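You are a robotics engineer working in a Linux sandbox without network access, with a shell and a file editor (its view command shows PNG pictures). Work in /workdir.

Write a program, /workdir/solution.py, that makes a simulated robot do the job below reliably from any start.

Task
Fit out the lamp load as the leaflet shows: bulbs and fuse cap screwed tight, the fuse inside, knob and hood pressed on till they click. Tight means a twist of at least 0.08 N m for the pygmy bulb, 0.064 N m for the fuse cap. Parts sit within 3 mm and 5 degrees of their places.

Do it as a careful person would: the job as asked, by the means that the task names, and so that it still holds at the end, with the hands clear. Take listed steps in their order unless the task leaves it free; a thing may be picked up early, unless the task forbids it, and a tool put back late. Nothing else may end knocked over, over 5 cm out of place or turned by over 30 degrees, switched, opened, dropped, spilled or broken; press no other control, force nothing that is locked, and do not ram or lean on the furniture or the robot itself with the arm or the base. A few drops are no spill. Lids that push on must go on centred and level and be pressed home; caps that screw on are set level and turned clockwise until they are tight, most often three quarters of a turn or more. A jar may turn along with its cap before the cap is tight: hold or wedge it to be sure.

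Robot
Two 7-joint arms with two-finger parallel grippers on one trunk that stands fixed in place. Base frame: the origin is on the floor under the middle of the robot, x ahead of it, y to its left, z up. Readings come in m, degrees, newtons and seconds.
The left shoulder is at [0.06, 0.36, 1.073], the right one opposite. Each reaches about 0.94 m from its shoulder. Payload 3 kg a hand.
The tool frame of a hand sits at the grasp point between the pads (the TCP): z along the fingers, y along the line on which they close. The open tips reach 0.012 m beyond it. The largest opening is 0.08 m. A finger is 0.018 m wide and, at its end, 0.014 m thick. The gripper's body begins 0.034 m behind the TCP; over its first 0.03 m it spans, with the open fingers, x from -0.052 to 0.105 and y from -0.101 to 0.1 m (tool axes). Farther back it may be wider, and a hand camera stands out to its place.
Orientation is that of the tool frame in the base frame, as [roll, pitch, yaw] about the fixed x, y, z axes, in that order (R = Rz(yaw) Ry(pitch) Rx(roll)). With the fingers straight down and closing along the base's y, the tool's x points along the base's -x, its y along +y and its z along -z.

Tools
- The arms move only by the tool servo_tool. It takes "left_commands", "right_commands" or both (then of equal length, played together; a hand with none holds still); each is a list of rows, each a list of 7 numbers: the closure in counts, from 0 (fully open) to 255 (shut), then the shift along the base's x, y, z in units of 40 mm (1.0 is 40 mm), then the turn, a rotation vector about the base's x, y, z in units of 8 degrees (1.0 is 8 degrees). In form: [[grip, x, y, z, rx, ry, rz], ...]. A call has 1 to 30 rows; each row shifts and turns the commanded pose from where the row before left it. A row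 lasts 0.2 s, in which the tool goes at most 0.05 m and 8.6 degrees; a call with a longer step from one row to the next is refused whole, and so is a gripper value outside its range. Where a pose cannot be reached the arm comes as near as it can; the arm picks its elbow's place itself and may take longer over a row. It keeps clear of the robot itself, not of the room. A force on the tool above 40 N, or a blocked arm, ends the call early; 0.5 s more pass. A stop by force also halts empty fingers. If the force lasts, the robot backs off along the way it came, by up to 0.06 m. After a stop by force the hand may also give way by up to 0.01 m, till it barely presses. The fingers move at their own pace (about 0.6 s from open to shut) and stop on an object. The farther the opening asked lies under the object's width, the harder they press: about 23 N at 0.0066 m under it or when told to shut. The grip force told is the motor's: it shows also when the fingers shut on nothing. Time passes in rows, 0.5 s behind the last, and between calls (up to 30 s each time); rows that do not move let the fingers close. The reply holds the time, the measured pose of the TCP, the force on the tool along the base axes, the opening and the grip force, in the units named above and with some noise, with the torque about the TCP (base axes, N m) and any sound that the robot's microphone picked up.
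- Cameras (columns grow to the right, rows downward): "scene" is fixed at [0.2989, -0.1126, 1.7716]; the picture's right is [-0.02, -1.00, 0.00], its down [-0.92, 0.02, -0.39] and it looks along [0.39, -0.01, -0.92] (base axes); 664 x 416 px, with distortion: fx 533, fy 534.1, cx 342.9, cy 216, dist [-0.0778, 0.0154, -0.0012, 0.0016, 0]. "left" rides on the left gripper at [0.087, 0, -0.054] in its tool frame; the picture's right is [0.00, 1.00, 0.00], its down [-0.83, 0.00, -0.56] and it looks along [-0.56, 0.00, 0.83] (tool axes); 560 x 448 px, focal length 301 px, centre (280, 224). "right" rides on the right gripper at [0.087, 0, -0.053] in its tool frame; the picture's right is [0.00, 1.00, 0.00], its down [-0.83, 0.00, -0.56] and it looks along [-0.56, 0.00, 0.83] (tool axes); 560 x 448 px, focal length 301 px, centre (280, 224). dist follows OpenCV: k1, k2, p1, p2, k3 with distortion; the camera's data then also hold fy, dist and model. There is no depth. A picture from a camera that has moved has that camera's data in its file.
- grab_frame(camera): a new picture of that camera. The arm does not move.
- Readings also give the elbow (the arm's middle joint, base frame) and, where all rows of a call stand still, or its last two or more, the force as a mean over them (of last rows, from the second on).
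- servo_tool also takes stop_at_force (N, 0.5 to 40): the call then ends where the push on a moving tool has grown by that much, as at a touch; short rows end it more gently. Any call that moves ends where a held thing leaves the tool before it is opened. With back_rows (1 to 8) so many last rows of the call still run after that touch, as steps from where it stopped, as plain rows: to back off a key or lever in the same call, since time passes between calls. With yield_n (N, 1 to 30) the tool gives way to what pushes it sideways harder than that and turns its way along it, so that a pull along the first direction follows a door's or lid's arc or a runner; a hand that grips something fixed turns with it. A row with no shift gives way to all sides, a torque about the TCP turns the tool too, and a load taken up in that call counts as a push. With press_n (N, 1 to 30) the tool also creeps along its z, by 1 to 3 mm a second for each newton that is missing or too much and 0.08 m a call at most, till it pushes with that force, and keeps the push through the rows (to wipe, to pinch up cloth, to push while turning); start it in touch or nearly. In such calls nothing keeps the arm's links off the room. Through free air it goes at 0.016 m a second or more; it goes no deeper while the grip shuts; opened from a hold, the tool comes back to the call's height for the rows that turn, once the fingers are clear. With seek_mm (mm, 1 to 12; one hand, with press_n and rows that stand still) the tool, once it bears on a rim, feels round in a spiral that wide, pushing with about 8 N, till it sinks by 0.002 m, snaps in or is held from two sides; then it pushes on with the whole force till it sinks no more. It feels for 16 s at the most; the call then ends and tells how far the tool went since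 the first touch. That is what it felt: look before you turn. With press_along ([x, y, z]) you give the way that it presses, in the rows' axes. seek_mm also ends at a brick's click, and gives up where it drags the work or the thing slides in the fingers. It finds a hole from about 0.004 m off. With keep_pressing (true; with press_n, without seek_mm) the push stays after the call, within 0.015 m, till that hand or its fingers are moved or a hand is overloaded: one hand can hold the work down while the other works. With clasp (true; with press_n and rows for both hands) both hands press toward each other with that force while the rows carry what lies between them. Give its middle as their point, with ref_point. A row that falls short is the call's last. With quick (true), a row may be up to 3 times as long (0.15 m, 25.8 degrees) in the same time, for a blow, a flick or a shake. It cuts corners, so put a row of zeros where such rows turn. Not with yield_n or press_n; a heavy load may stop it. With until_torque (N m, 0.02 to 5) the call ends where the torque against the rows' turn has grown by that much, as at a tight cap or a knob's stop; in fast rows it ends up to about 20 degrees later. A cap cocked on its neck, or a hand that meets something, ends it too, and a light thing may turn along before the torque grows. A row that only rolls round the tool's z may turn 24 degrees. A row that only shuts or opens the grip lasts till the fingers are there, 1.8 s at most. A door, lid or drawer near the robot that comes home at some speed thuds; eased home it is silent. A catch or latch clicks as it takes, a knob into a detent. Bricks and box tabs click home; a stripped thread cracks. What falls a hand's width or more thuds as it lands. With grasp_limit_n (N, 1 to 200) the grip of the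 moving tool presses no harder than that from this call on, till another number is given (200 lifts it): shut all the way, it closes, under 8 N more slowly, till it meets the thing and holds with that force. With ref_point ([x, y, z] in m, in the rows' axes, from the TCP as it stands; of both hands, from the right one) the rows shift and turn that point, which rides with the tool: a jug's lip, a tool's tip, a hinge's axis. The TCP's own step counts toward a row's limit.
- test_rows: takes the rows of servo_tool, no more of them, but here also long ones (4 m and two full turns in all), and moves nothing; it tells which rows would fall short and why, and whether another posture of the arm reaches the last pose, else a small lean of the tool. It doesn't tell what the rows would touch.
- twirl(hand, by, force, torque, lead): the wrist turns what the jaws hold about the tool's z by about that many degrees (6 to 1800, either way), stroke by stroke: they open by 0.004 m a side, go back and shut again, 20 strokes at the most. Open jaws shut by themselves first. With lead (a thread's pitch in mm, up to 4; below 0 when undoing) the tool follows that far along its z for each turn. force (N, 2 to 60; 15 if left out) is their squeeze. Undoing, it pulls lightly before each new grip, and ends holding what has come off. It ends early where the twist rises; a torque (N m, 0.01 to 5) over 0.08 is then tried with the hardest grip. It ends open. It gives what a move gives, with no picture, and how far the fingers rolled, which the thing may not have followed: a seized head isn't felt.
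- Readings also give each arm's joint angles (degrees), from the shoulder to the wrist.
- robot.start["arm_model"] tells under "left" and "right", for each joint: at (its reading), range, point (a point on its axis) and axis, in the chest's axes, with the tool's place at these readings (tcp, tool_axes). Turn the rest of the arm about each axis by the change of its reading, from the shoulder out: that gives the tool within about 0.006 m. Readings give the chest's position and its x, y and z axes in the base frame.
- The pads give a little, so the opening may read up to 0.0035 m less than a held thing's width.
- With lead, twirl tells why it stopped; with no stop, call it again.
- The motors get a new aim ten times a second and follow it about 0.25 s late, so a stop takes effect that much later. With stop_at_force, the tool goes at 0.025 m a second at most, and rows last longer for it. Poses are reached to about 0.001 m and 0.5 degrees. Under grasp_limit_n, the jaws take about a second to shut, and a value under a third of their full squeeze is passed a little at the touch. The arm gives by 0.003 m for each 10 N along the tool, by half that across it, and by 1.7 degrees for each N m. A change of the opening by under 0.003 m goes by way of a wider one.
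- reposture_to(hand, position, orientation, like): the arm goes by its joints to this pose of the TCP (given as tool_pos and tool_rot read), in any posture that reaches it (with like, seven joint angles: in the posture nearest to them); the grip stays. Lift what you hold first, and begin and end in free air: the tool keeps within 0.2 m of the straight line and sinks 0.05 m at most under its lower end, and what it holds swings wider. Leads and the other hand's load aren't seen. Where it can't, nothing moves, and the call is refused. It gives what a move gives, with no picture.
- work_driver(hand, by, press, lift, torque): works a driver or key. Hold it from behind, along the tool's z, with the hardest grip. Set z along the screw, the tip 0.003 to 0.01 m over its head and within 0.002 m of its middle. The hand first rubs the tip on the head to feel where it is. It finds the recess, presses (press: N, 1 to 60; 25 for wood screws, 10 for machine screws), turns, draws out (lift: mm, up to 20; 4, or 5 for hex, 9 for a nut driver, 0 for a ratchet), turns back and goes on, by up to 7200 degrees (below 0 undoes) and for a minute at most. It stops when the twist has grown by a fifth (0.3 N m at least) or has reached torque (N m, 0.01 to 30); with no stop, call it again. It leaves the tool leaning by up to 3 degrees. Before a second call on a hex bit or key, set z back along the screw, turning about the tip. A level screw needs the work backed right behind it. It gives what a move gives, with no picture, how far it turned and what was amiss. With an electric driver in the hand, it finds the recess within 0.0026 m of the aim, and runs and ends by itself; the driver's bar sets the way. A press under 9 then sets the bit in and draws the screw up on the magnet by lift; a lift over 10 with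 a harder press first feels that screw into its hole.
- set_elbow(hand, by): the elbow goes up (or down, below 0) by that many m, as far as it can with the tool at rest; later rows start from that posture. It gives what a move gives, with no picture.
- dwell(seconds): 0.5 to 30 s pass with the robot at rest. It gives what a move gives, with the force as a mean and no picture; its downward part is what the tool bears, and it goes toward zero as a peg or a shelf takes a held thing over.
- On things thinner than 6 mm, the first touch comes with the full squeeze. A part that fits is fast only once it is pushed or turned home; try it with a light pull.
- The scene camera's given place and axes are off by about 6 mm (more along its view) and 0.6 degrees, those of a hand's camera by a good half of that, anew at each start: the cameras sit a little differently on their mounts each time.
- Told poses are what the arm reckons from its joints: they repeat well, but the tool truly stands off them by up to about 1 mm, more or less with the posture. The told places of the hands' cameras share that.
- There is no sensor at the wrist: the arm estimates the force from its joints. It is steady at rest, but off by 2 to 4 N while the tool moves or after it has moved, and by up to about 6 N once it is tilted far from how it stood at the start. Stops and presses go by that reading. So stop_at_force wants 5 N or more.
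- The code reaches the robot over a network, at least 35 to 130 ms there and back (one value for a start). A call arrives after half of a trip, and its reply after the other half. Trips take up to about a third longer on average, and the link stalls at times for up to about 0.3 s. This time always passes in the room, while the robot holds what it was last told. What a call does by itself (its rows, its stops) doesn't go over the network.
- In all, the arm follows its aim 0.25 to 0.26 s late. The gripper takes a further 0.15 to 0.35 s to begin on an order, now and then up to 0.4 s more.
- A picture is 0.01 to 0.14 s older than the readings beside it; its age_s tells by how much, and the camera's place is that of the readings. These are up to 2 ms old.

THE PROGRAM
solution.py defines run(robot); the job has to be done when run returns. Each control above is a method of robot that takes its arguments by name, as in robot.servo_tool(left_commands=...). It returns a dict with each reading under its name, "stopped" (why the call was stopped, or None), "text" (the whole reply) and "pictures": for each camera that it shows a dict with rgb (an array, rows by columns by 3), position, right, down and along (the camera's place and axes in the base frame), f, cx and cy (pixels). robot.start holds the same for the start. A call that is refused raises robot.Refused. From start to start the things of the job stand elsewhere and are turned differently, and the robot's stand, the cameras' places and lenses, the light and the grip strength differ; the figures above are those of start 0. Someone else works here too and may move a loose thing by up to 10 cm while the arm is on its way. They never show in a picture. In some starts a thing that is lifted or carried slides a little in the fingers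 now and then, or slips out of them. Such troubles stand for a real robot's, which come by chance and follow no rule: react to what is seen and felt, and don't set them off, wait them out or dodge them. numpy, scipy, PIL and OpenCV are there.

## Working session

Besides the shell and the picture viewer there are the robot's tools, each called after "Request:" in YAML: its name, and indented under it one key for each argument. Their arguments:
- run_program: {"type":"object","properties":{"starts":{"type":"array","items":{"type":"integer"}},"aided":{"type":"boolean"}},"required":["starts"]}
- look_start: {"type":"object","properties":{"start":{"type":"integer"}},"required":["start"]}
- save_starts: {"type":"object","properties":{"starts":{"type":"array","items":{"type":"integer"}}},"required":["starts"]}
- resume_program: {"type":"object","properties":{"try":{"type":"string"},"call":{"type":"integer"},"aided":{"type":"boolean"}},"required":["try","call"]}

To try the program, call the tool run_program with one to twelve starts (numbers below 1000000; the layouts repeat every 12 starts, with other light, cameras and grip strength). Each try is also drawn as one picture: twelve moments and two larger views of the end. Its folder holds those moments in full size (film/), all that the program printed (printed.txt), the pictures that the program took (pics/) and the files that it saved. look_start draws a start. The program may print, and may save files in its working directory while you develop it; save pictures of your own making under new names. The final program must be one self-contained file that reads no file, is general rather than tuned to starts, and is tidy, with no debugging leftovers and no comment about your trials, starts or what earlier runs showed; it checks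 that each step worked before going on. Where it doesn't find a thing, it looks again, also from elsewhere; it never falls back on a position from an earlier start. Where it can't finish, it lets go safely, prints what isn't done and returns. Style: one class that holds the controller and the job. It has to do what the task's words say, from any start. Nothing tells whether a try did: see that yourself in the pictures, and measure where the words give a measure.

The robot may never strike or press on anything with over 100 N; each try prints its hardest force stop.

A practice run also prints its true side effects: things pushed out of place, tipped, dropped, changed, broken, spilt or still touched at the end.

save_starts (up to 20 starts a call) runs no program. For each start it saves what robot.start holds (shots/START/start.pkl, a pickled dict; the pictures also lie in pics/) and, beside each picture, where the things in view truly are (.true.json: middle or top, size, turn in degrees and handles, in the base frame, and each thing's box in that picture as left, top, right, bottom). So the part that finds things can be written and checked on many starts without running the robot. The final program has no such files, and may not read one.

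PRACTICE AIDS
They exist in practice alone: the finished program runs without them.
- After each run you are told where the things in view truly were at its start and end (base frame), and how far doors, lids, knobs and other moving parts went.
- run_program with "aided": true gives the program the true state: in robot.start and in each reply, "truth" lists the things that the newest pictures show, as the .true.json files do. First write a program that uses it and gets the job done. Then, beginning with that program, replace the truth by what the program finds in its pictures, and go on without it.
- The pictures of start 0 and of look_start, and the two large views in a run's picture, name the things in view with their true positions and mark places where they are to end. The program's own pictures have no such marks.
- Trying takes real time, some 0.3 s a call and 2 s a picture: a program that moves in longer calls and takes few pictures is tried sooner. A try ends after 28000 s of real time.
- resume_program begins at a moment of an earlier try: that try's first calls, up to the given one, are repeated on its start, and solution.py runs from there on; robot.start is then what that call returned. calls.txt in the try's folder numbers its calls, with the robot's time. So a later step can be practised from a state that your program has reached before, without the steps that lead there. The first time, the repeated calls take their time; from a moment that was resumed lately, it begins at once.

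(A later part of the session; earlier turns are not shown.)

```bash
cd /workdir/dev; cat src/b_vision.py; cat src/z_debug.py; cat ev.py tw.py lg.sh ed.py; ls /workdir; ls /workdir/runs 2>/dev/null | tail -30
```

```text
# ---------------------------------------------------------------- pictures

def project(view, camera, points):
    seen = (points - camera[:3, 3]) @ camera[:3, :3]
    return view.centre + view.focal * seen[..., :2] / np.maximum(seen[..., 2:], 0.003)


def within(view, pixels, border):
    return ((pixels >= border) & (pixels < np.array(view.image.shape[1::-1]) - border)).all(-1)


def hidden(eye, points, model, pose, owners=-1):
    """Which points a thing hides from the eye; no solid hides the points that it owns."""
    start, points = apply(inv(pose), eye), apply(inv(pose), points)
    ends = points - (points - start) / norm(points - start, axis=1, keepdims=True) * 2.5 * MM
    blocked = np.zeros(len(points), bool)
    for index, (planes, (low, high)) in enumerate(zip(model.planes, model.bounds)):
        near = ((np.minimum(start, ends) < high + MM) & (np.maximum(start, ends) > low - MM)).all(1)
        near &= ~blocked & (owners != index)
        if near.any():
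            a = planes[:, :3] @ start + planes[:, 3] - 0.5 * MM
            b = ends[near] @ planes[:, :3].T + planes[:, 3] - 0.5 * MM
            crossing = a / np.where(a == b, 1e-12, a - b)
            enter = np.where((a > 0) & (b <= 0), crossing, 0).max(1)
            leave = np.where((a <= 0) & (b > 0), crossing, 1).min(1)
            blocked[near] = (enter < leave) & ~((a > 0) & (b > 0)).any(1)
    return blocked


def trace(view, camera, model, pose, others=(), spacing=3.0):
    """Visible points on a thing's outlines, in its own frame, with their normals in the picture."""
    points, normals, owners = [], [], []
    for index, piece in enumerate(model.outlines):
        pixels = project(view, camera, apply(pose, piece))
        depth = np.maximum(apply(inv(camera) @ pose, piece)[:, 2], 0.003)
        a = cv2.convexHull(pixels.astype(np.float32), returnPoints=False).ravel()
        b = np.roll(a, -1)
        side = pixels[b] - pixels[a]
        length = norm(side, axis=1) + 1e-9
        run = np.r_[0, np.cumsum(length)]
        gap = max(spacing, run[-1] / 200)
        along = np.arange(gap / 2, run[-1], gap)
        k = np.searchsorted(run, along) - 1
        share = (along - run[k]) / length[k]
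        share = share * depth[a[k]] / (share * depth[a[k]] + (1 - share) * depth[b[k]])
        points.append(piece[a[k]] + share[:, None] * (piece[b[k]] - piece[a[k]]))
        normals.append(np.c_[side[k, 1], -side[k, 0]] / length[k, None])
        owners.append(np.full(len(k), index))
    points, normals, owners = np.vstack(points), np.vstack(normals), np.concatenate(owners)
    placed = apply(pose, points)
    keep = within(view, project(view, camera, placed), 6)
    keep[keep] = ~hidden(camera[:3, 3], placed[keep], model, pose, owners[keep])
    for other in others:
        keep[keep] = ~hidden(camera[:3, 3], placed[keep], *other)
    return points[keep], normals[keep]


def nearest_edges(image, pixels, normals, reach):
    """For each pixel, how far along its normal the most likely edge lies, and its strength."""
    steps = np.arange(-reach - 1.5, reach + 1.51, 0.25)
    tangents = normals[:, ::-1] * (-1, 1)
    profile = 0
    for aside in (-1, 0, 1):
        spots = (pixels + aside * tangents)[:, None] + steps[:, None] * normals[:, None]
        profile = profile + cv2.remap(image, spots.astype(np.float32), None, cv2.INTER_CUBIC) / 3
    slope, steps = norm(profile[:, 6:] - profile[:, :-6], axis=2), steps[3:-3]
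    left, mid, right = slope[:, :-2], slope[:, 1:-1], slope[:, 2:]
    merit = np.sqrt(mid) * np.exp(-0.5 * (steps[1:-1] / reach) ** 2) * ((mid >= left) & (mid > right))
    best = (np.arange(len(pixels)), merit.argmax(1))
    bend = np.minimum(left[best] - 2 * mid[best] + right[best], -1e-9)
    offsets = steps[1:-1][best[1]] + 0.125 * (left[best] - right[best]) / bend
    return offsets, mid[best] * (merit[best] > 0)


def read_picture(picture):
    """A picture with its camera, and maps that tell for eight directions how clear its edges are."""
    axes = np.array([picture['right'], picture['down'], picture['along']]).T
    image = cv2.GaussianBlur(picture['rgb'].astype(np.float32), (0, 0), 0.6)
    dx, dy = (cv2.Sobel(image, -1, *order) * 0.1875 for order in ((1, 0), (0, 1)))
    slopes = [norm(dx * np.cos(a) + dy * np.sin(a), axis=2) for a in np.arange(8, dtype=np.float32) * (np.pi / 8)]
    grain = float(np.median(slopes[0]))
    edges = [np.clip((slopes[k] - slopes[k - 4] - grain) / (slopes[k] + 5), 0, 1) for k in range(8)]
    return Record(image=image, grain=grain, edges=np.array([cv2.dilate(e, np.ones((3, 3))) for e in edges]),
                  camera=frame(picture['position'], Rotation.from_matrix(axes).as_matrix()),
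                  focal=picture['f'], centre=np.array([picture['cx'], picture['cy']]) - 0.5)


def tints(view, grey):
    """Masks of the colours that tell the things apart; grey is the colour of the worktop."""
    red, green, blue = np.log((view.image + 4) / (grey + 4)).transpose(2, 0, 1)
    around = cv2.medianBlur(view.image[..., 1].astype(np.uint8), 41).astype(np.float32)
    lighter = np.log((view.image[..., 1] + 4) / (around + 4))
    plain = (red - blue < 0.4) & (blue - red < 0.2)
    return dict(blue=blue - red > 0.35,
                red=(red - green > 0.7) & (red - green > 2.5 * (green - blue)),
                brown=(red - blue > 0.3) & (red - green < 1.6 * (green - blue)),
                pale=plain & (lighter > 0.12))


def leeway(pose, millimetres, degrees, pivot=None):
    """How far a pose may be off: spreads along and about the pivot frame's axes, as steps of the pose."""
    pivot = frame(pose[:3, 3]) if pivot is None else pivot
    axes, arm = pivot[:3, :3], pose[:3, 3] - pivot[:3, 3]
    steps = np.block([[axes, np.cross(axes.T, arm).T], [np.zeros((3, 3)), axes]])
    return steps * np.r_[np.multiply(millimetres, MM), np.multiply(degrees, DEG)]


def fit(model, start, freedom, views, others, mount, reaches, mount_freedom=np.zeros(6)):
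    """Fit a model's outlines to the edges of some views; if the camera's mount is free, the open pads too.

    Gives the pose, the mount, the share of the visible outline that lies on edges, and its length.
    """
    def unpack(x):
        return nudge(start, freedom @ x[:6]), mount @ nudge(np.eye(4), mount_freedom * x[6:])

    def misses(x):
        pose, mounted = unpack(x)
        return np.concatenate([
            ((project(view, view.camera @ mounted, apply(pose if moves else view.tool, points)) - found) * normals).sum(1)
            for view, moves, points, normals, found in matches])

    x = np.zeros(12)
    free = np.flatnonzero(np.r_[norm(freedom, axis=0), mount_freedom])
    for reach in reaches:
        pose, mounted = unpack(x)
        matches, clear, scale = [], [], []
        for view, moves in product(views, (True, False) if mount_freedom.any() else (True,)):
            camera = view.camera @ mounted
            body = (model, pose, view.fingers + others) if moves else (OPEN_PADS, view.tool)
            points, normals = trace(view, camera, *body)
            if len(points):
                placed = apply(body[1], points)
                pixels = project(view, camera, placed)
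                offsets, strength = nearest_edges(view.image, pixels, normals, reach)
                matches.append((view, moves, points, normals, pixels + offsets[:, None] * normals))
                clear.append(np.clip((strength - 2 * view.grain - 1) / 6, 0, 1))
                scale.append(0.3 + 0.15 * MM * view.focal / norm(placed - camera[:3, 3], axis=1))
        if not matches:
            return Record(pose=start, mount=mount, support=0.0, seen=0)
        clear, scale = np.concatenate(clear), np.concatenate(scale)
        miss = misses(x)
        slopes = np.array([(misses(x + 0.01 * np.eye(12)[k]) - miss) / 0.01 for k in free]).T
        step = np.zeros(len(free))
        for width in (reach / 2, reach / 3, reach / 4, reach / 6, reach / 6):
            weight = clear / (2 * scale) ** 2 / (1 + ((miss + slopes @ step) / np.maximum(scale, width)) ** 2)
            step = -np.linalg.solve((slopes.T * weight) @ slopes + np.eye(len(free)),
                                    (slopes.T * weight) @ miss + x[free])
        x[free] += step
    pose, mounted = unpack(x)
    return Record(pose=pose, mount=mounted, seen=len(clear),
                  support=float(np.mean(clear * (np.abs(misses(x)) < 2 * scale))))


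def scan(model, stances, spots, views, others, mount):
    """Try a model in each stance at each spot; gives the poses that match the edges best, best first."""
    results = []
    cells = np.floor((spots - spots.min(0, initial=9)) / (0.05, 0.05, 0.03))
    for cell, stance in product(np.unique(cells, axis=0), stances):
        local = spots[(cells == cell).all(1)]
        scores, count = np.zeros(len(local)), 0
        for view in views:
            camera = view.camera @ mount
            points, normals = trace(view, camera, model, frame(local.mean(0)) @ stance, view.fingers + others, 4)
            some = slice(None, None, len(points) // 60 + 1)
            ways = np.round(np.arctan2(normals[some, 1], normals[some, 0]) * 8 / np.pi).astype(int) % 8
            pixels = project(view, camera, local[:, None] + apply(stance, points[some]))
            u, v = np.clip(np.round(pixels), 0, np.array(view.image.shape[1::-1]) - 1).astype(int).T
            scores += view.edges[ways[:, None], v, u].sum(0)
            count += len(ways)
        results.append((scores.max() / (count + 4 * len(views)), frame(local[scores.argmax()]) @ stance))
    return [pose for _, pose in sorted(results, key=lambda result: -result[0])]


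def fit_to_blob(model, contour, view, camera):
    """The upright poses in which a model's silhouette best matches a blob's hull."""
    angle = np.arange(24) * np.pi / 12
    ways = np.array([np.cos(angle), np.sin(angle)])

    def placed(x):
        return frame(x[:3]) @ turn(z=x[3] / DEG)

    def misses(x):
        return (project(view, camera, apply(placed(x), model)) @ ways).max(0) - (contour @ ways).max(0)

    ray = camera[:3, :3] @ np.r_[(contour.mean(0) - view.centre) / view.focal, 1]
    middle = camera[:3, 3] + ray * view.focal * norm(np.ptp(model, axis=0)) / norm(np.ptp(contour, axis=0))
    best = min((least_squares(misses, np.r_[middle, yaw * DEG], x_scale=(1, 1, 1, 10)) for yaw in (0, 45, 90, 135)),
               key=lambda result: result.cost)
    return [placed(best.x), placed(best.x) @ turn(z=180)]


# ================================================================ DEBUG (dev only)
import time as _time, pickle as _pickle, copy as _copy, json as _json
_LOG = open('log.txt', 'w'); _TR = open('truth.jsonl', 'w')
def _f(T): return '(%.1f %.1f %.1f) h%.1f t%.1f' % (*(T[:3, 3] * 1e3), heading(T), tilt(T))
def _log(*a): print(*a, file=_LOG, flush=True)
_NAMES = {'bulb': 'pygmy bulb', 'fuse': 'slim fuse', 'fuse cap': 'fuse cap', 'knob': 'cream knob', 'hood': 'amber hood', 'case': 'lamp load case', 'rack': 'bulb rack', 'leaflet': 'leaflet'}
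class _Robot:
    def __init__(s, r): s.r = r; s.start = r.start; s.Refused = r.Refused; s.n = 0; s.truth = []; s.t = 0; s.job = None
    def __getattr__(s, name):
        def call(**kw):
            o = getattr(s.r, name)(**kw); s.n += 1
            if 'truth' in o and name == 'grab_frame': s.truth = o['truth']; print(_json.dumps([s.n, s.truth]), file=_TR, flush=True)
            sd = s.job.arm.side
            if 'left_tool_pos' in o:
                s.t = o['t']
                extra = [l[:150] for l in o['text'].split('\n') if not l.startswith(('left', 'right', 'chest', 't:', 'stops so'))]
                _log('   #%d %.0fs %s%d' % (s.n, o['t'], name[:5] + 'R' * (sd == 'right'), len(kw.get(sd + '_commands', []))), {k: v for k, v in kw.items() if 'commands' not in k} or '',
                     '(%.1f %.1f %.1f)' % tuple(np.array(o[sd + '_tool_pos']) * 1e3), '%.0f/%.0f' % (o[sd + '_tool_rot'][1], o[sd + '_tool_rot'][2] % 360 - 180), 'F', *o[sd + '_contact_force'], 'Mz', o[sd + '_moment'][2], 'E(%.0f %.0f %.0f)' % tuple(np.array(o[sd + '_elbow']) * 1e3), 'w%.1f' % (o[sd + '_grip_width'] * 1e3), o[sd + '_grasp_force'], ('off %.1f %.1f %.1f|%.1f %.1f %.1f' % tuple(step_between(s.job.aim, frame(o[sd + '_tool_pos'], Rotation.from_euler('xyz', o[sd + '_tool_rot'], degrees=True).as_matrix())) / np.repeat([MM, DEG], 3))) if name == 'servo_tool' else '', extra or '')
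            else: _log('   #%d %s' % (s.n, name))
            return o
        return call
_fits = []
_fit = fit
def fit(*a, **k):
    r = _fit(*a, **k); _fits.append(r); return r
class _Debug(LampLoadFitter):
    resumed = False
    def begin(s):
        if not s.resumed: LampLoadFitter.begin(s)
    def truth(s, thing):
        c = [t for t in s.robot.truth if t['name'] == _NAMES[thing.name]]
        if not c: return ''
        if not s.is_located(thing): return 'TRUE ' + str([(t['centre'], t['tilt']) for t in c])
        m = apply(s.pose_of(thing), thing.model.middle)
        t = min(c, key=lambda t: norm(np.array(t['centre']) - m))
        return 'err(%.1f %.1f %.1f) true yaw %s tilt %s' % (*((m - t['centre']) * 1e3), t['yaw'], t['tilt']) + (' rel(%.1f %.1f %.1f)' % tuple((t['centre'] - s.hand.local[:3, 3]) * 1e3) if thing.parent is s.hand else '')
    def save(s, tag):
        d = {k: v for k, v in s.__dict__.items() if k != 'robot'}
        d['reply'] = {k: v for k, v in d['reply'].items() if k != 'pictures'}
        ms = {id(v): k for k, v in globals().items() if k in ('CASE', 'RACK', 'BULB', 'FUSE', 'CAP', 'KNOB', 'HOOD', 'LEAFLET')}
        class P(_pickle.Pickler):
            def persistent_id(self, o): return ms.get(id(o))
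        P(open('state_%03d.pkl' % s.robot.n, 'wb')).dump(d)
    def restore(s, path):
        class U(_pickle.Unpickler):
            def persistent_load(self, k): return globals()[k]
        s.__dict__.update(U(open('/workdir/runs/' + path, 'rb')).load()); s.robot.n = int(path[-7:-4])
        s.resumed = True
def _wrap(name, step):
    orig = getattr(LampLoadFitter, name, None)
    if orig is None: return
    def f(s, *a, **k):
        thing = a[0] if a and hasattr(a[0], 'name') else None
        if step:
            _log('>> %s %s #%d %.0fs wall %.0f' % (name, thing.name if thing else '', s.robot.n, s.robot.t, _time.time() - _T0)); s.save(name)
        del _fits[:]; t0 = _time.time()
        r = orig(s, *a, **k)
        if not step:
            _log(' %s %s ->' % (name, thing.name if thing else ''), round(r * 1e3, 2) if isinstance(r, float) else (r if isinstance(r, (bool, np.bool_)) or r is None else ''), ' '.join('%.2f/%d' % (x.support, x.seen) for x in _fits[:7]),
                 *([_f(s.pose_of(thing)) if s.is_located(thing) else 'LOST', ('inhand ' + _f(thing.local) if thing.parent is s.hand else ''), s.truth(thing)] if thing else []), 'cpu %.1f' % (_time.time() - t0) if _time.time() - t0 > 0.6 else '')
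        return r
    setattr(_Debug, name, f)
for _n in ('find_case', 'survey', 'pick', 'set_in', 'screw', 'press', 'check_seated', 'withdraw', 'fetch', 'put_down', 'unscrew'): _wrap(_n, True)
for _n in ('track', 'search', 'track_in_hand', 'height_in_seat', 'plan_pick', 'track_on_rim', 'feels_tight'): _wrap(_n, False)
_T0 = _time.time()
def run(robot):
    job = _Debug.__new__(_Debug); job.robot = _Robot(robot); job.robot.job = job
    if robot.start['t'] == 0: job.__init__(job.robot)
    HOOK
    job.run()
    _log('END %.0fs wall %.0f' % (job.robot.t, _time.time() - _T0), [p.done for p in job.parts])
    print('t %.0f wall %.0f calls %d' % (job.robot.t, _time.time() - _T0, job.robot.n))
# events of runs: anything off the normal path
import sys, re, glob
for run in sorted(sum((glob.glob('/workdir/runs/' + a + '*') for a in sys.argv[1:]), []), key=lambda r: (r[:17], int(r.split('start')[1]))):
    L = open(run + '/log.txt').read().split('\n'); out = []; began = False; step = ''; counts = {}
    for l in L:
        if l.startswith('>>'):
            step = ' '.join(l.split('#')[0].split()[1:]); began |= step.startswith('survey'); counts[step] = counts.get(step, 0) + 1
        if not began: continue
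        n = re.match(r'\s+#(\d+)', l)
        if n: call = n.group(1)
        if '-> False' in l and 'LOST' not in l: out.append('#%s %s: %s' % (call, step, ' '.join(l.split('(')[0].split()[:-2]) + ' ' + ''.join(re.findall(r'err\(.*?\)', l))))
        elif l.startswith(' search'): out.append('#%s %s' % (call, l.split('->')[0].strip() + ' ' + (''.join(re.findall(r'err\(.*?\)|tilt \d+|LOST', l)))))
        elif 'left the tool' in l or re.search('heard: (?!snap)', l) or ('stopped in' in l and 'stop_at_force' not in l and 'until_torque' not in l): out.append('#%s %s: %s %s' % (call, step, re.search(r'\(.*?\)', l).group(0), l.split('[')[-1][:70]))
        elif l.startswith(('FAILED', 'DROP')): out.append(l)
    extra = {k: v for k, v in counts.items() if v > (3 if 'bulb' in k else 2 if k == 'press' else 1) or k.startswith('put_down')}
    print(run.split('/')[-1], L[-2][:20], 'NOT ALL DONE' if 'False' in L[-2] or 'END' not in L[-2] else '', extra or '', 'snaps', sum('heard: snap' in l for l in L))
    for o in out: print('    ', o[:170])
# per screwed part: yaw at insertion, heights/yaws at looks, torque tests, and how far the last yaw is from the stop
import sys,re,glob
for run in sorted(sum((glob.glob('/workdir/runs/' + a + '*') for a in sys.argv[1:]), []), key=lambda r: (r[:17], int(r.split('start')[1]))):
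    out=[]; on=False; y0=None
    for l in open(run+'/log.txt'):
        y=re.search(r'true yaw ([-0-9.]+)',l)
        if l.startswith(' track_in_hand') and y: y0=float(y.group(1))
        if l.startswith('>>'):
            on=l.startswith('>> screw')
            if on: out.append([l.split('#')[0][9:].strip(), '', None])
        elif on and l.startswith(' feels'): out[-1][1]+=' '+l.split('->')[1].split()[0][0]
        elif on and l.startswith(' height'):
            out[-1][1]+=' '+l.split('->')[1].split()[0][:4]
            if y and y0 is not None: out[-1][2]=(float(y.group(1))-y0+(900 if 'bulb' in out[-1][0] else 720)+180)%360-180
    print(run.split('/')[-1], ' | '.join('%s%s short %s'%tuple(o) for o in out))
#!/bin/bash
# brief log of a run
grep "^>>\|False\|None\|heard\|search\|END\|LOST\|stop" /workdir/runs/$1/log.txt | grep -v "stop_at_force': [0-9]*} [^\[]*$" | sed 's/stopped in row/stop/; s/(left hand): the //' | cut -c1-${2:-170}
def sub(path, old, new):
    s = open(path).read(); assert s.count(old) == 1, (path, old[:50], s.count(old)); open(path, 'w').write(s.replace(old, new))
def between(path, start, end, new):
    s = open(path).read(); i = s.index(start); j = s.index(end, i) if end else len(s); open(path, 'w').write(s[:i] + new + s[j:])
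A, B, C, D, Z = ('/workdir/dev/src/' + n for n in ('a_geom.py', 'b_vision.py', 'c_job.py', 'd_job.py', 'z_debug.py'))
dev
pics
runs
shots
solution.py
start0
029_start38
030_start35
030_start39
030_start41
030_start45
030_start46
030_start48
030_start49
030_start50
030_start52
030_start54
030_start55
030_start56
031_start49
032_start35
032_start45
032_start49
032_start55
033_start49
034_start56
035_start56
036_start56
037_start35
037_start45
037_start49
037_start50
037_start57
037_start58
037_start59
037_start60
```

```bash
cd /workdir/dev; python3 ev.py 037; python3 tw.py 037; ./lg.sh 037_start60 | tail -40
```

```text
037_start35 END 771s wall 1157 [   snaps 2
     #66 screw bulb: feels_tight bulb err(0.7 -0.2 -0.5)
     #131 screw bulb: feels_tight bulb err(0.5 -0.0 -0.1)
     #329 set_in hood: track case -> False err(0.7 -0.7 1.1)
037_start45 END 705s wall 1007 [   snaps 2
037_start49 END 1048s wall 1370    snaps 2
     #119 screw bulb: feels_tight bulb err(0.9 0.5 -0.4)
     #199 screw bulb: feels_tight bulb err(-0.1 -0.5 -1.2)
     #210 screw bulb: feels_tight bulb err(0.3 -0.6 -1.1)
     #221 screw bulb: feels_tight bulb err(0.3 0.1 -1.0)
     #232 screw bulb: feels_tight bulb err(0.3 -0.1 -1.0)
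     #243 screw bulb: feels_tight bulb err(0.7 -0.5 -1.0)
     #254 screw bulb: feels_tight bulb err(0.7 -0.7 -1.0)
     #337 screw fuse cap: feels_tight fuse cap err(-1.0 0.6 -1.0)
     #348 screw fuse cap: feels_tight fuse cap err(-1.2 0.1 -0.9)
     #359 screw fuse cap: feels_tight fuse cap err(-0.9 1.0 -1.0)
     #370 screw fuse cap: feels_tight fuse cap err(-1.1 0.4 -0.8)
     #381 screw fuse cap: feels_tight fuse cap err(-0.8 -0.1 -1.2)
     #390 screw fuse cap: feels_tight fuse cap err(-0.4 0.4 -1.0)
037_start50 END 720s wall 1013 [   snaps 2
037_start57 END 688s wall 1039 [   snaps 2
037_start58 END 734s wall 1114 [  {'set_in bulb': 4, 'survey fuse cap': 2, 'pick fuse cap': 2} snaps 2
     #225 pick fuse cap: track fuse cap -> False err(-53.4 52.8 -0.2)
     #235 search fuse cap err(-0.0 0.2 0.1)tilt 0
037_start59 END 787s wall 1186 [   snaps 2
     #192 screw bulb: feels_tight bulb err(0.2 -0.5 -1.4)
     #203 screw bulb: feels_tight bulb err(0.4 0.3 -1.4)
     #213 screw bulb: (817.9 60.0 831.8) 'stopped in row 3 (left hand): the held thing left the tool; the comma
     #300 screw fuse cap: feels_tight fuse cap err(-0.8 0.6 -1.0)
     #358 set_in hood: track case -> False err(0.2 -1.7 0.6)
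037_start60 END 812s wall 1124 [  {'survey hood': 2, 'pick hood': 2, 'set_in hood': 2, 'put_down hood': 1} snaps 2
     #120 screw bulb: feels_tight bulb err(1.0 1.1 0.0)
     #211 screw bulb: feels_tight bulb err(0.2 1.3 0.0)
     #339 search hood err(1.8 0.9 -1.3)tilt 0
037_start35 bulb 52.6 49.6 F 49.4 T 49.3 short -2.0 | bulb 52.6 49.7 F 49.3 T 49.4 short -1.0 | bulb 52.8 49.7 T 49.1 short 0.0 | fuse cap 48.3 T 47.3 short -1.0
037_start45 bulb 52.6 49.7 T 49.5 short -1.0 | bulb 52.6 49.6 T 49.3 short -1.0 | bulb 52.8 49.9 T 49.2 short 0.0 | fuse cap 48.4 T 47.5 short -1.0
037_start49 bulb 52.7 49.6 T 49.3 short 0.0 | bulb 52.5 49.6 F 49.3 T 49.2 short -1.0 | bulb 52.9 49.9 F 49.2 F 49.1 F 49.2 F 49.1 F 49.1 F 49.2 T 49.1 short -4.0 | fuse cap 48.5 F 47.6 F 47.5 F 47.5 F 47.5 F 47.4 F 47.5 T 47.6 short -2.0
037_start50 bulb 52.6 49.3 T 49.3 short -1.0 | bulb 52.7 49.6 T 49.3 short -2.0 | bulb 52.6 49.3 T 48.8 short -1.0 | fuse cap 48.5 T 47.4 short -2.0
037_start57 bulb 52.5 49.5 T 49.2 short -1.0 | bulb 52.7 49.7 T 49.4 short -2.0 | bulb 52.8 49.8 T 49.1 short -1.0 | fuse cap 48.7 T 47.4 short -32.0
037_start58 bulb 52.5 49.5 T 49.2 short -1.0 | bulb 52.6 50.0 T 49.2 short -1.0 | bulb 52.8 49.8 T 49.2 short 0.0 | fuse cap 48.6 T 47.6 short 1.0
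037_start59 bulb 52.5 49.5 T 49.2 short -1.0 | bulb 52.6 49.6 T 49.3 short -1.0 | bulb 52.9 49.7 F 49.1 F 49.1 T 49.1 short -1.0 | fuse cap 48.4 F 47.4 T 47.5 short 0.0
037_start60 bulb 52.5 49.5 T 49.2 short -2.0 | bulb 52.6 49.4 F 49.4 T 49.3 short -2.0 | bulb 52.4 49.8 F 49.1 T 49.1 short -2.0 | fuse cap 48.5 T 47.5 short -1.0
   #129 343s servo5 {'until_torque': 0.1} (820.6 104.2 832.7) 20/-1 F -0.4 -1.6 -2.1 Mz -0.06 E(344 244 1185) w25.1 14.4 off 0.2 0.1 0.2|0.1 -0.2 12.3 ['stop 4 torque gre
>> survey bulb #135 354s wall 582
>> pick bulb #137 357s wall 587
>> set_in bulb #146 370s wall 602
>> screw bulb #157 384s wall 631
 feels_tight bulb -> False  (819.2 60.4 789.1) h-94.8 t0.2  err(0.2 1.3 0.0) true yaw 124.0 tilt 0 cpu 8.3
   #220 537s servo5 {'until_torque': 0.1} (819.8 59.0 832.8) 20/-44 F 0.0 -3.3 0.2 Mz -0.16 E(365 285 1163) w25.2 14.5 off 0.6 -0.3 0.3|-0.1 -0.1 39.7 ['stop 2 torque gre
>> survey fuse #226 547s wall 794
>> pick fuse #228 550s wall 798
>> set_in fuse #236 562s wall 808
>> check_seated fuse #242 573s wall 821
>> survey fuse cap #244 574s wall 823
>> pick fuse cap #246 578s wall 829
>> set_in fuse cap #254 590s wall 841
   #262 600s servo6 {'stop_at_force': 7} (776.1 122.5 813.9) 21/23 F -0.1 -3.4 -1.8 Mz -0.09 E(322 222 1211) w23.0 18.6 off -0.4 -0.2 0.2|0.2 -0.1 -0.2 ["stop 6 force on 
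>> screw fuse cap #265 606s wall 869
   #286 678s servo5 {'until_torque': 0.08} (776.1 122.9 811.5) 20/-16 F -0.9 -1.4 -0.8 Mz -0.03 E(344 288 1218) w23.0 17.9 off 0.7 0.4 0.1|-0.0 -0.0 0.2 ['stop 5 torque g
>> survey knob #292 688s wall 975
>> pick knob #294 691s wall 979
>> set_in knob #302 703s wall 989
>> press  #307 710s wall 1000
   #310 713s servo2  (759.9 8.6 800.0) 15/-18 F -0.2 -0.5 2.1 Mz -0.17 E(340 231 1180) w23.8 38.3 off 0.2 0.1 1.2|0.0 0.2 0.0 ['heard: snap']
>> check_seated knob #312 716s wall 1007
>> survey hood #314 717s wall 1009
>> pick hood #316 721s wall 1013
>> set_in hood #324 732s wall 1025
>> put_down hood #324 732s wall 1025
   #326 736s servo7 {'stop_at_force': 7} (655.2 -98.7 823.9) 30/0 F -1.7 -1.0 -0.1 Mz -0.21 E(264 156 1226) w52.9 37.8 off -0.3 -0.4 14.9|-0.1 0.0 0.2 ["stop 4 force on t
   #327 738s servo8 {'stop_at_force': 7} (655.6 -98.8 823.9) 30/0 F 0.1 -1.3 -0.6 Mz -0.24 E(265 156 1225) w52.9 37.6 off 0.1 -0.5 14.9|-0.1 0.0 0.2 ["stop 4 force on the
>> survey hood #329 741s wall 1036
 track hood -> False  LOST  TRUE [([0.67, -0.099, 0.78], 0)] 
 track hood -> False  LOST  TRUE [([0.67, -0.099, 0.78], 0)] 
 search hood -> None 0.91/457 0.91/457 0.91/456 0.92/456 0.54/466 0.91/457 (671.9 -98.2 738.7) h-0.8 t0.2  err(1.8 0.9 -1.3) true yaw -1.0 tilt 0 cpu 8.6
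>> pick hood #339 759s wall 1064
>> set_in hood #349 782s wall 1082
>> press  #362 800s wall 1111
   #365 803s servo2  (824.1 102.7 846.4) 35/-98 F 0.2 -5.6 2.5 Mz 0.19 E(387 364 1074) w52.8 37.9 off -0.1 -1.6 1.4|0.1 0.2 0.2 ['heard: snap']
>> check_seated hood #367 806s wall 1119
>> withdraw  #369 807s wall 1121
END 812s wall 1124 [np.True_, np.True_, np.True_, np.True_, np.True_, np.True_, np.True_]
```

```bash
cd /workdir/dev; awk '/>> set_in fuse cap/,/>> survey knob/' /workdir/runs/037_start57/log.txt | cut -c1-220
```

```text
>> set_in fuse cap #227 521s wall 837
   #228 525s servo14  (771.5 119.7 847.2) 21/26 F -0.7 0.0 1.3 Mz 0.14 E(325 256 1234) w23.1 17.9 off 0.1 -0.1 0.5|0.1 -0.2 -0.2 
   #229 grab_frame
 track_in_hand fuse cap -> True 1.00/139 1.00/128 (771.6 119.9 822.3) h25.7 t0.3 inhand (8.3 0.0 23.4) h0.3 t159.2 err(-0.4 -0.1 -0.4) true yaw -41.0 tilt 0 rel(0.8 0.3 -11.1) 
 track case -> True 0.93/458 0.93/458 (796.9 60.3 738.9) h-4.3 t0.1  err(-0.1 0.4 0.7) true yaw -94.0 tilt 0 
   #230 526s servo4  (771.5 120.2 838.7) 21/26 F 0.9 -0.1 1.2 Mz 0.16 E(326 254 1230) w23.1 18.2 off -0.2 -0.0 0.1|0.0 -0.4 0.0 
   #231 grab_frame
 track_in_hand fuse cap -> True 0.99/122 0.99/129 (771.9 120.3 813.9) h25.7 t0.3 inhand (8.4 0.1 23.4) h0.3 t159.0 err(-0.2 -0.6 -0.7) true yaw -41.0 tilt 1 rel(0.7 0.9 -10.7) 
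 track case -> True 0.94/441 0.94/441 (797.0 60.2 739.1) h-4.3 t0.1  err(-0.1 0.3 0.9) true yaw -94.0 tilt 0 
   #232 528s servo6  (771.6 120.4 822.7) 21/26 F 0.4 0.4 2.0 Mz 0.17 E(330 252 1221) w23.1 19.0 off -0.2 0.4 0.5|-0.1 -0.2 0.0 
   #233 529s servo2  (771.8 119.4 822.3) 21/26 F 0.8 0.0 0.4 Mz 0.05 E(331 252 1220) w23.1 18.5 off -0.1 -0.5 0.1|-0.1 -0.2 0.0 
   #234 530s servo2  (771.9 119.5 822.5) 21/26 F 0.8 -0.2 0.1 Mz 0.05 E(331 252 1220) w23.1 18.1 off 0.0 -0.4 0.3|-0.1 -0.2 0.0 
   #235 grab_frame
 track_in_hand fuse cap -> True 0.98/129 0.94/140 (772.1 119.6 797.8) h25.7 t0.3 inhand (8.6 0.1 23.2) h0.3 t159.0 err(-1.0 -0.3 -0.8) true yaw -41.0 tilt 1 rel(1.3 0.5 -10.6) 
 track case -> True 0.90/382 0.90/382 (796.9 60.4 739.1) h-4.3 t0.1  err(-0.1 0.4 0.9) true yaw -94.0 tilt 0 
   #236 532s servo2  (772.2 120.6 822.2) 21/26 F 0.0 -0.7 0.0 Mz 0.1 E(331 252 1220) w23.1 18.1 off 0.2 0.4 0.1|-0.1 -0.2 -0.0 
   #237 grab_frame
 track_in_hand fuse cap -> True 0.98/125 0.98/125 (772.4 120.6 797.6) h25.7 t0.3 inhand (8.7 0.1 23.2) h0.3 t159.0 err(-0.7 -0.4 -0.1) true yaw -41.0 tilt 1 rel(0.9 0.5 -11.3) 
 track case -> True 0.92/379 0.92/379 (797.1 60.3 739.2) h-4.3 t0.1  err(0.1 0.3 1.0) true yaw -94.0 tilt 0 
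   #238 534s servo6 {'stop_at_force': 7} (772.3 120.1 816.8) 21/26 F -1.0 -0.2 -0.2 Mz 0.08 E(332 251 1217) w23.1 18.1 off 0.0 -0.1 2.5|0.0 -0.0 -0.0 ["stopped in row 6 (left hand): the force on the tool changed by as mu
   #239 535s servo2 {'stop_at_force': 7} (772.3 120.4 815.7) 21/26 F -0.5 -0.1 1.5 Mz 0.19 E(332 251 1217) w23.1 18.2 off 0.0 0.1 1.4|-0.0 -0.2 0.0 
   #240 538s servo12  (771.8 121.0 814.4) 21/-70 F -1.1 -0.9 -2.2 Mz -0.1 E(369 397 1172) w23.1 18.2 off -0.8 0.4 0.5|-0.2 -0.1 -0.0 
   #241 539s servo1  (772.6 121.6 815.2) 21/-70 F -2.1 -0.8 -0.1 Mz -0.01 E(369 397 1172) w35.2 0.1 off 0.0 1.0 1.3|-0.2 -0.2 -0.0 
>> screw fuse cap #241 539s wall 859
   #242 546s servo14 {'grasp_limit_n': 20} (772.2 120.7 815.1) 20/26 F 0.7 0.0 0.8 Mz 0.08 E(333 252 1216) w23.5 18.2 off -0.2 0.3 1.4|0.0 -0.3 0.0 
   #243 549s servo12  (771.9 119.8 814.7) 20/-70 F -3.1 -2.3 -0.7 Mz 0.04 E(370 394 1171) w23.5 18.4 off -0.8 -0.6 1.4|0.1 0.0 -0.3 
   #244 554s servo14 {'grasp_limit_n': 20} (772.2 120.6 815.1) 20/26 F 0.0 -0.1 -0.5 Mz 0.16 E(334 254 1215) w23.3 18.0 off -0.2 0.2 1.8|-0.1 0.1 0.2 
   #245 556s servo12  (772.1 120.1 814.7) 20/-70 F -3.7 -1.2 0.5 Mz 0.07 E(369 392 1173) w23.3 17.4 off -0.6 -0.3 1.8|-0.3 -0.0 -0.1 
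   #246 561s servo14 {'grasp_limit_n': 20} (772.6 120.6 814.0) 20/26 F 0.1 0.6 0.9 Mz 0.05 E(335 254 1215) w23.1 18.0 off 0.2 0.2 1.1|0.1 -0.1 0.2 
   #247 564s servo12  (772.1 119.7 813.7) 20/-70 F -2.6 -1.7 -1.0 Mz 0.03 E(370 392 1172) w23.1 17.4 off -0.6 -0.7 1.2|-0.1 0.2 -0.0 
   #248 569s servo14 {'grasp_limit_n': 20} (771.9 120.5 814.2) 20/26 F 0.8 0.9 1.5 Mz 0.19 E(333 252 1216) w23.5 17.5 off -0.5 0.1 1.7|-0.1 -0.3 -0.0 
   #249 572s servo12  (771.9 120.1 813.9) 20/-70 F -2.5 -1.7 2.6 Mz 0.11 E(370 393 1172) w23.5 17.7 off -0.8 -0.3 1.8|0.1 0.0 -0.1 
   #250 574s servo1  (772.4 121.2 813.7) 20/-70 F -1.4 -1.4 0.1 Mz 0.11 E(370 393 1172) w32.5 0.0 off -0.3 0.8 1.6|0.0 0.1 0.3 
   #251 577s servo9  (772.4 120.8 813.5) 20/-4 F -0.1 -0.8 0.8 Mz 0.17 E(345 297 1219) w30.0 0.0 off 0.0 0.4 1.4|-0.1 -0.1 0.2 
   #252 grab_frame
 track case -> True 0.82/385 0.82/385 (796.1 60.6 739.3) h-3.8 t0.1  err(-0.8 -0.5 1.1) true yaw -94.0 tilt 0 
 height_in_seat fuse cap -> 48.7 0.82/385 0.82/385 0.97/162 (771.1 120.4 788.1) h-93.8 t0.1  err(-0.8 -0.7 -0.6) true yaw -162.0 tilt 0 
   #253 580s servo6 {'grasp_limit_n': 20} (771.3 120.0 813.8) 20/26 F 0.4 0.1 0.2 Mz 0.19 E(334 253 1215) w23.4 17.5 off 0.1 -0.3 1.7|0.0 -0.1 0.1 
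   #254 583s servo12  (771.3 120.9 813.4) 20/-70 F -0.8 -1.2 -0.1 Mz 0.06 E(369 391 1175) w23.3 18.2 off 0.3 0.6 1.7|0.1 -0.1 0.3 
   #255 587s servo14 {'grasp_limit_n': 20} (771.5 120.5 813.0) 20/26 F -0.2 0.0 1.0 Mz 0.12 E(333 250 1215) w23.1 18.4 off 0.3 0.2 1.3|0.2 -0.3 0.2 
   #256 590s servo12  (770.8 120.2 812.7) 20/-70 F -2.0 -0.7 0.7 Mz 0.21 E(369 393 1172) w23.1 17.9 off -0.2 -0.1 1.4|-0.2 0.1 0.1 
   #257 595s servo14 {'grasp_limit_n': 20} (771.2 120.5 813.0) 20/26 F -0.5 -0.5 1.1 Mz 0.11 E(334 252 1215) w23.5 18.4 off -0.0 0.2 1.7|0.1 -0.2 -0.1 
   #258 598s servo12  (770.7 120.6 812.8) 20/-70 F -1.5 -1.8 -0.3 Mz 0.23 E(369 392 1174) w23.0 18.2 off -0.3 0.3 1.9|0.0 0.1 0.2 
   #259 603s servo14 {'grasp_limit_n': 20} (770.6 120.4 812.2) 20/26 F -0.3 0.4 1.2 Mz 0.06 E(334 253 1215) w23.4 18.2 off -0.6 0.1 1.3|0.2 -0.3 0.1 
   #260 606s servo12  (770.9 119.9 812.7) 20/-70 F -1.1 -0.8 -0.3 Mz 0.37 E(369 392 1173) w23.1 16.8 off -0.1 -0.4 1.8|-0.1 0.0 0.2 
   #261 611s servo14 {'grasp_limit_n': 20} (770.5 120.9 811.9) 20/26 F -2.3 2.0 1.9 Mz 0.06 E(333 250 1214) w23.4 18.1 off -0.7 0.6 1.0|0.1 0.0 0.2 
   #262 612s servo5 {'until_torque': 0.08} (770.9 121.0 812.0) 20/25 F -0.5 2.6 2.1 Mz 0.08 E(333 251 1214) w23.5 19.1 off -0.2 0.7 1.1|0.2 -0.1 39.3 ['stopped in row 2 (left hand): the torque grew by the amount asked; t
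   #263 614s servo3 {'grasp_limit_n': 20} (770.3 120.6 810.7) 20/26 F -2.6 2.4 2.2 Mz 0.28 E(333 250 1214) w23.5 17.4 off -0.9 0.3 -0.2|0.2 -0.1 -0.1 
   #264 616s servo8  (771.5 120.3 810.6) 20/-34 F 3.0 0.5 0.3 Mz 0.14 E(357 343 1207) w23.0 16.9 off 0.4 0.0 -0.3|0.1 -0.0 -0.1 
 feels_tight fuse cap -> True  (771.1 120.4 788.1) h-93.8 t0.1  err(-0.8 -0.7 -0.6) true yaw -162.0 tilt 0 cpu 14.0
   #265 618s servo1  (771.3 120.0 811.5) 20/-34 F -0.6 -1.0 0.4 Mz -0.08 E(357 343 1207) w30.0 0.0 off 0.2 -0.3 0.6|0.3 0.0 -0.3 
   #266 619s servo5  (771.2 120.1 811.1) 20/-4 F -0.5 0.3 0.8 Mz 0.09 E(343 288 1219) w30.0 0.1 off 0.0 -0.2 0.2|0.2 0.1 0.0 
   #267 grab_frame
 track case -> True 0.77/376 0.76/376 (794.7 61.2 739.5) h-3.6 t0.1  err(-0.2 0.2 1.3) true yaw -94.0 tilt 0 
 height_in_seat fuse cap -> 47.46 0.77/376 0.76/376 0.99/163 (769.5 120.9 787.1) h-93.6 t0.1  err(-1.5 -0.2 -0.5) true yaw -73.0 tilt 0 
   #268 621s servo5  (770.9 119.9 855.8) 20/-4 F 1.1 -0.2 0.0 Mz 0.06 E(330 294 1244) w30.0 0.1 off -0.3 -0.4 -0.1|0.2 0.1 -0.1 
>> survey knob #268 621s wall 949
```

```bash
cd /workdir/dev; awk '/>> survey hood #314/,/>> press  #362/' /workdir/runs/037_start60/log.txt | cut -c1-330; ls /workdir/runs/037_start60 /workdir/runs/037_start60/film; cat /workdir/runs/037_start60/printed.txt | tail -20
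```

```text
>> survey hood #314 717s wall 1009
   #315 721s servo15  (627.1 51.7 1065.8) -5/0 F -1.7 0.6 -1.2 Mz -0.21 E(228 279 1341) w79.8 0.0 off 0.1 0.1 0.4|0.3 0.0 0.2 
   #316 grab_frame
 track case -> True 0.92/273 0.92/273 (797.1 63.0 739.5) h-8.0 t0.0  err(1.1 2.0 1.3) true yaw -98.0 tilt 0 
 track rack -> True 0.98/198 0.98/198 (767.4 222.4 739.6) h2.6 t0.1  err(1.4 2.4 -0.4) true yaw -88.0 tilt 0 
 track hood -> True 0.89/121 0.89/121 (752.9 -104.1 738.7) h10.9 t0.0  err(1.9 2.0 -1.3) true yaw 11.0 tilt 0 
 plan_pick hood ->   (752.9 -104.1 738.7) h10.9 t0.0  err(1.9 2.0 -1.3) true yaw 11.0 tilt 0 
>> pick hood #316 721s wall 1013
   #317 725s servo15  (738.4 -107.0 854.1) 30/11 F 0.4 -2.4 -0.6 Mz -0.14 E(296 156 1168) w66.8 0.1 off 0.2 -0.2 0.4|0.1 0.1 0.1 
   #318 grab_frame
 track hood -> True 0.96/133 0.96/133 (752.9 -104.0 739.4) h11.3 t0.1  err(1.9 2.0 -0.6) true yaw 11.0 tilt 0 
   #319 726s servo2  (738.2 -106.5 842.0) 30/11 F 0.4 -2.6 -1.0 Mz -0.04 E(298 154 1161) w66.8 0.1 off 0.1 0.4 0.6|0.0 0.3 0.1 
   #320 728s servo7 {'stop_at_force': 8} (737.8 -107.0 809.6) 30/11 F 1.4 -0.9 -0.7 Mz -0.14 E(302 151 1140) w66.8 0.1 off -0.3 -0.1 0.2|0.0 0.3 0.1 
   #321 729s servo1  (737.7 -106.8 809.3) 30/11 F 0.9 -1.5 -0.4 Mz -0.12 E(302 151 1140) w66.8 0.0 off -0.4 0.1 -0.1|0.0 0.3 0.1 
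   #322 grab_frame
 track hood -> True 0.98/170 0.74/153 (753.0 -104.4 739.3) h11.1 t0.1  err(2.0 1.6 -0.7) true yaw 11.0 tilt 0 
 track hood -> True 0.97/303 0.97/303 (753.0 -104.1 739.4) h11.5 t0.2  err(1.8 1.9 -0.6) true yaw 11.0 tilt 0 
   #323 730s servo2  (737.7 -106.8 809.4) 30/11 F 0.9 -1.6 -0.5 Mz -0.13 E(302 151 1140) w66.8 0.1 off -0.4 0.2 -0.0|0.1 0.4 -0.0 
   #324 732s servo1 {'grasp_limit_n': 200} (737.4 -106.9 809.3) 30/12 F -0.9 -1.2 -1.7 Mz -0.18 E(301 151 1141) w52.8 38.3 off -0.7 0.1 -0.1|-0.2 0.1 -0.1 
>> set_in hood #324 732s wall 1025
>> put_down hood #324 732s wall 1025
   #325 735s servo11  (655.3 -98.6 823.9) 30/0 F -1.2 -1.4 2.4 Mz -0.12 E(264 156 1226) w52.9 38.0 off -0.2 -0.3 2.4|-0.1 -0.1 0.2 
   #326 736s servo7 {'stop_at_force': 7} (655.2 -98.7 823.9) 30/0 F -1.7 -1.0 -0.1 Mz -0.21 E(264 156 1226) w52.9 37.8 off -0.3 -0.4 14.9|-0.1 0.0 0.2 ["stopped in row 4 (left hand): the force on the tool changed by as much as was asked; the commanded pose now lies on the row's line, as far along as th"]
   #327 738s servo8 {'stop_at_force': 7} (655.6 -98.8 823.9) 30/0 F 0.1 -1.3 -0.6 Mz -0.24 E(265 156 1225) w52.9 37.6 off 0.1 -0.5 14.9|-0.1 0.0 0.2 ["stopped in row 4 (left hand): the force on the tool changed by as much as was asked; the commanded pose now lies on the row's line, as far along as th"]
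   #328 739s servo1  (655.1 -98.0 823.8) 30/0 F 1.0 -1.4 -1.5 Mz -0.23 E(264 156 1226) w66.9 0.1 off -0.5 0.8 -0.1|0.0 0.0 0.0 
   #329 741s servo5  (655.2 -98.5 869.1) 30/0 F 0.0 -1.8 -1.8 Mz -0.1 E(255 168 1252) w66.9 0.1 off -0.4 0.3 0.2|0.0 0.0 0.0 
>> survey hood #329 741s wall 1036
   #330 744s servo15  (626.6 52.5 1064.9) -5/-0 F -1.4 -1.1 0.2 Mz -0.37 E(227 278 1342) w79.9 0.0 off -0.4 0.9 -0.5|0.0 0.1 -0.4 
   #331 grab_frame
 track case -> True 0.92/274 0.92/274 (797.2 63.0 739.6) h-8.0 t0.0  err(1.2 2.0 1.4) true yaw -98.0 tilt 0 
 track rack -> True 0.98/199 0.98/199 (767.6 222.5 739.6) h2.6 t0.1  err(1.6 2.5 -0.4) true yaw -88.0 tilt 0 
 track hood -> False  LOST  TRUE [([0.67, -0.099, 0.78], 0)] 
   #332 748s servo15  (717.6 81.7 952.7) -0/34 F -1.1 -0.7 -1.0 Mz -0.11 E(291 257 1280) w79.9 0.0 off 0.0 1.1 -0.1|-0.1 0.1 -0.5 
   #333 grab_frame
   #334 752s servo15  (726.0 88.0 873.8) 22/-20 F -0.7 -2.2 -1.2 Mz -0.03 E(302 281 1278) w79.9 0.0 off 0.2 1.0 -0.4|0.0 0.0 -0.3 
   #335 grab_frame
   #336 756s servo15  (795.8 121.9 894.8) 10/-90 F -2.1 -1.3 0.8 Mz -0.27 E(362 332 1194) w79.9 0.1 off -0.2 1.0 0.1|-0.0 0.0 -0.2 
   #337 grab_frame
   #338 759s servo15  (706.0 44.5 985.5) -0/-50 F -1.3 0.1 -0.4 Mz -0.19 E(303 287 1279) w79.9 0.1 off 0.3 1.0 -0.3|0.0 0.1 -0.4 
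   #339 grab_frame
 track case -> True 0.90/1957 0.90/1957 (796.7 62.7 739.5) h-7.8 t0.1  err(0.7 1.7 1.3) true yaw -98.0 tilt 0 
 track rack -> True 0.84/684 0.83/684 (767.4 222.3 739.4) h2.6 t0.2  err(1.4 2.2 -0.6) true yaw -88.0 tilt 0 
 track hood -> False  LOST  TRUE [([0.67, -0.099, 0.78], 0)] 
 search hood -> None 0.91/457 0.91/457 0.91/456 0.92/456 0.54/466 0.91/457 (671.9 -98.2 738.7) h-0.8 t0.2  err(1.8 0.9 -1.3) true yaw -1.0 tilt 0 cpu 8.6
 plan_pick hood ->   (671.9 -98.2 738.7) h-0.8 t0.2  err(1.8 0.9 -1.3) true yaw -1.0 tilt 0 
>> pick hood #339 759s wall 1064
   #340 773s servo18  (626.6 -96.2 853.1) 35/-1 F -1.2 -2.6 -0.4 Mz 0.05 E(236 156 1257) w66.9 0.1 off -0.2 1.1 -0.5|0.3 -0.0 -0.3 
   #341 grab_frame
 track hood -> True 0.97/162 0.97/162 (672.8 -98.4 739.2) h-0.8 t0.1  err(2.7 0.7 -0.8) true yaw -1.0 tilt 0 
   #342 774s servo2  (627.1 -96.9 840.7) 35/-1 F -0.8 -2.3 -0.6 Mz 0.09 E(239 151 1249) w66.9 0.0 off -0.5 0.8 -0.4|0.1 0.0 -0.4 
   #343 776s servo7 {'stop_at_force': 8} (627.5 -97.0 809.1) 35/-1 F 0.5 -2.7 -1.7 Mz 0.1 E(244 140 1229) w66.9 0.1 off -0.1 0.7 0.0|0.1 0.0 -0.4 
   #344 777s servo1  (627.4 -97.0 808.8) 35/-1 F 1.3 -3.0 -1.1 Mz 0.11 E(244 140 1229) w66.9 0.0 off -0.2 0.7 -0.3|0.1 0.0 -0.4 
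   #345 grab_frame
 track hood -> True 0.83/200 0.83/200 (672.4 -101.3 738.5) h-3.4 t0.1  err(2.3 -2.4 -1.5) true yaw -1.0 tilt 0 
 track hood -> True 0.91/362 0.91/362 (672.7 -98.5 739.2) h-0.8 t0.2  err(2.6 0.6 -0.8) true yaw -1.0 tilt 0 
   #346 778s servo2  (627.4 -97.0 808.8) 35/-1 F 1.4 -3.2 -1.1 Mz 0.13 E(244 140 1229) w66.9 0.1 off -0.1 0.7 -0.3|0.2 0.1 -0.4 
   #347 779s servo2  (627.5 -96.9 809.0) 35/-1 F -0.9 -1.7 -1.1 Mz 0.0 E(245 141 1229) w66.9 0.1 off -0.0 0.8 -0.1|0.2 0.1 0.1 
   #348 780s servo2  (627.7 -97.5 809.0) 35/-1 F 0.1 -1.1 -1.7 Mz 0.01 E(246 141 1229) w66.9 0.1 off 0.2 0.2 -0.1|0.2 0.1 0.1 
   #349 782s servo1 {'grasp_limit_n': 200} (627.8 -97.5 809.0) 35/-1 F -0.1 -1.5 -1.6 Mz 0.05 E(246 141 1229) w52.8 38.4 off 0.3 0.2 -0.1|0.2 -0.0 0.1 
>> set_in hood #349 782s wall 1082
   #350 787s servo24  (824.6 104.1 924.6) 35/-98 F -2.9 0.3 -1.1 Mz 0.1 E(384 371 1110) w52.8 38.1 off 0.7 0.2 0.1|-0.1 0.1 -0.2 
   #351 grab_frame
 track_in_hand hood -> True 0.99/200 0.99/200 (818.6 60.8 854.5) h-97.7 t0.4 inhand (3.2 -0.1 82.8) h-0.1 t144.9 err(0.5 0.7 -0.5) true yaw -98.0 tilt 0 rel(-6.2 -45.1 -29.3) 
 track case -> True 0.77/240 0.77/240 (796.7 63.0 739.7) h-7.7 t0.2  err(0.6 1.9 1.5) true yaw -98.0 tilt 0 
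   #352 789s servo4  (824.6 104.2 916.3) 35/-98 F -1.4 -0.4 0.1 Mz -0.03 E(385 371 1107) w52.8 38.1 off 0.6 -0.1 -0.1|0.0 0.0 -0.0 
   #353 790s servo2  (824.7 104.2 916.5) 35/-98 F -1.5 -0.6 -0.4 Mz -0.04 E(385 371 1107) w52.8 38.2 off 0.6 -0.1 0.1|0.0 0.0 -0.1 
   #354 791s servo2  (823.1 104.2 916.5) 35/-98 F -2.4 -0.4 -0.5 Mz 0.01 E(384 374 1108) w52.8 37.7 off -0.9 -0.1 0.1|-0.0 -0.1 -0.1 
   #355 grab_frame
 track_in_hand hood -> True 0.99/200 0.99/200 (817.4 60.8 846.3) h-97.8 t0.3 inhand (3.2 -0.1 82.8) h-0.1 t144.9 err(0.2 0.7 -0.7) true yaw -98.0 tilt 0 rel(-6.0 -45.1 -29.0) 
 track case -> True 0.78/267 0.78/267 (796.8 63.0 739.5) h-7.8 t0.2  err(0.7 2.0 1.3) true yaw -98.0 tilt 0 
   #356 795s servo17  (823.4 104.2 855.6) 35/-98 F -2.8 0.7 -1.1 Mz 0.2 E(386 367 1080) w52.8 38.2 off -0.8 -0.2 -0.1|0.0 0.0 -0.1 
   #357 796s servo2  (824.2 104.2 855.7) 35/-98 F -3.4 0.7 -0.7 Mz 0.23 E(386 366 1079) w52.8 38.2 off -0.1 -0.2 -0.1|0.0 0.0 -0.1 
   #358 grab_frame
 track_in_hand hood -> True 0.99/200 0.99/200 (818.4 60.9 785.6) h-97.8 t0.4 inhand (3.3 -0.2 82.8) h-0.0 t144.8 err(0.2 0.7 -1.4) true yaw -98.0 tilt 0 rel(-6.1 -45.1 -28.5) 
 track case -> True 0.62/405 0.62/405 (796.9 62.6 739.4) h-7.7 t0.2  err(0.8 1.6 1.2) true yaw -98.0 tilt 0 
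   #359 797s servo2  (824.3 104.4 855.6) 35/-98 F -3.6 0.2 -0.9 Mz 0.23 E(386 366 1079) w52.8 38.6 off 0.1 0.2 0.0|0.2 0.1 -0.2 
   #360 grab_frame
 track_in_hand hood -> True 0.99/200 0.99/200 (818.4 61.1 785.3) h-97.9 t0.4 inhand (3.4 -0.2 82.8) h0.0 t144.8 err(0.2 0.9 -0.7) true yaw -98.0 tilt 0 rel(-6.1 -45.3 -29.2) 
 track case -> True 0.61/402 0.61/402 (796.8 62.6 739.3) h-7.7 t0.2  err(0.7 1.6 1.1) true yaw -98.0 tilt 0 
   #361 798s servo2  (824.3 104.5 855.6) 35/-98 F -3.8 0.3 -0.9 Mz 0.25 E(386 366 1079) w52.8 37.7 off 0.1 0.2 0.1|0.2 0.1 -0.3 
   #362 800s servo5 {'stop_at_force': 7} (824.0 103.5 847.7) 35/-98 F -1.6 -1.6 -0.8 Mz 0.1 E(387 366 1075) w52.8 38.1 off -0.2 -0.8 -0.3|-0.1 0.1 0.2 
>> press  #362 800s wall 1111
/workdir/runs/037_start60:
calls.txt
film
film.png
log.txt
pics
printed.txt
solution.py
state_001.pkl
state_011.pkl
state_013.pkl
state_021.pkl
state_029.pkl
state_063.pkl
state_065.pkl
state_075.pkl
state_090.pkl
state_135.pkl
state_137.pkl
state_146.pkl
state_157.pkl
state_226.pkl
state_228.pkl
state_236.pkl
state_242.pkl
state_244.pkl
state_246.pkl
state_254.pkl
state_265.pkl
state_292.pkl
state_294.pkl
state_302.pkl
state_307.pkl
state_312.pkl
state_314.pkl
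state_316.pkl
state_324.pkl
state_329.pkl
state_339.pkl
state_349.pkl
state_362.pkl
state_367.pkl
state_369.pkl
truth.jsonl

/workdir/runs/037_start60/film:
00_0s.png
01_55s.png
02_83s.png
03_113s.png
04_147s.png
05_186s.png
06_252s.png
07_317s.png
08_399s.png
09_496s.png
10_652s.png
11_812s.png
t 812 wall 1124 calls 370
```

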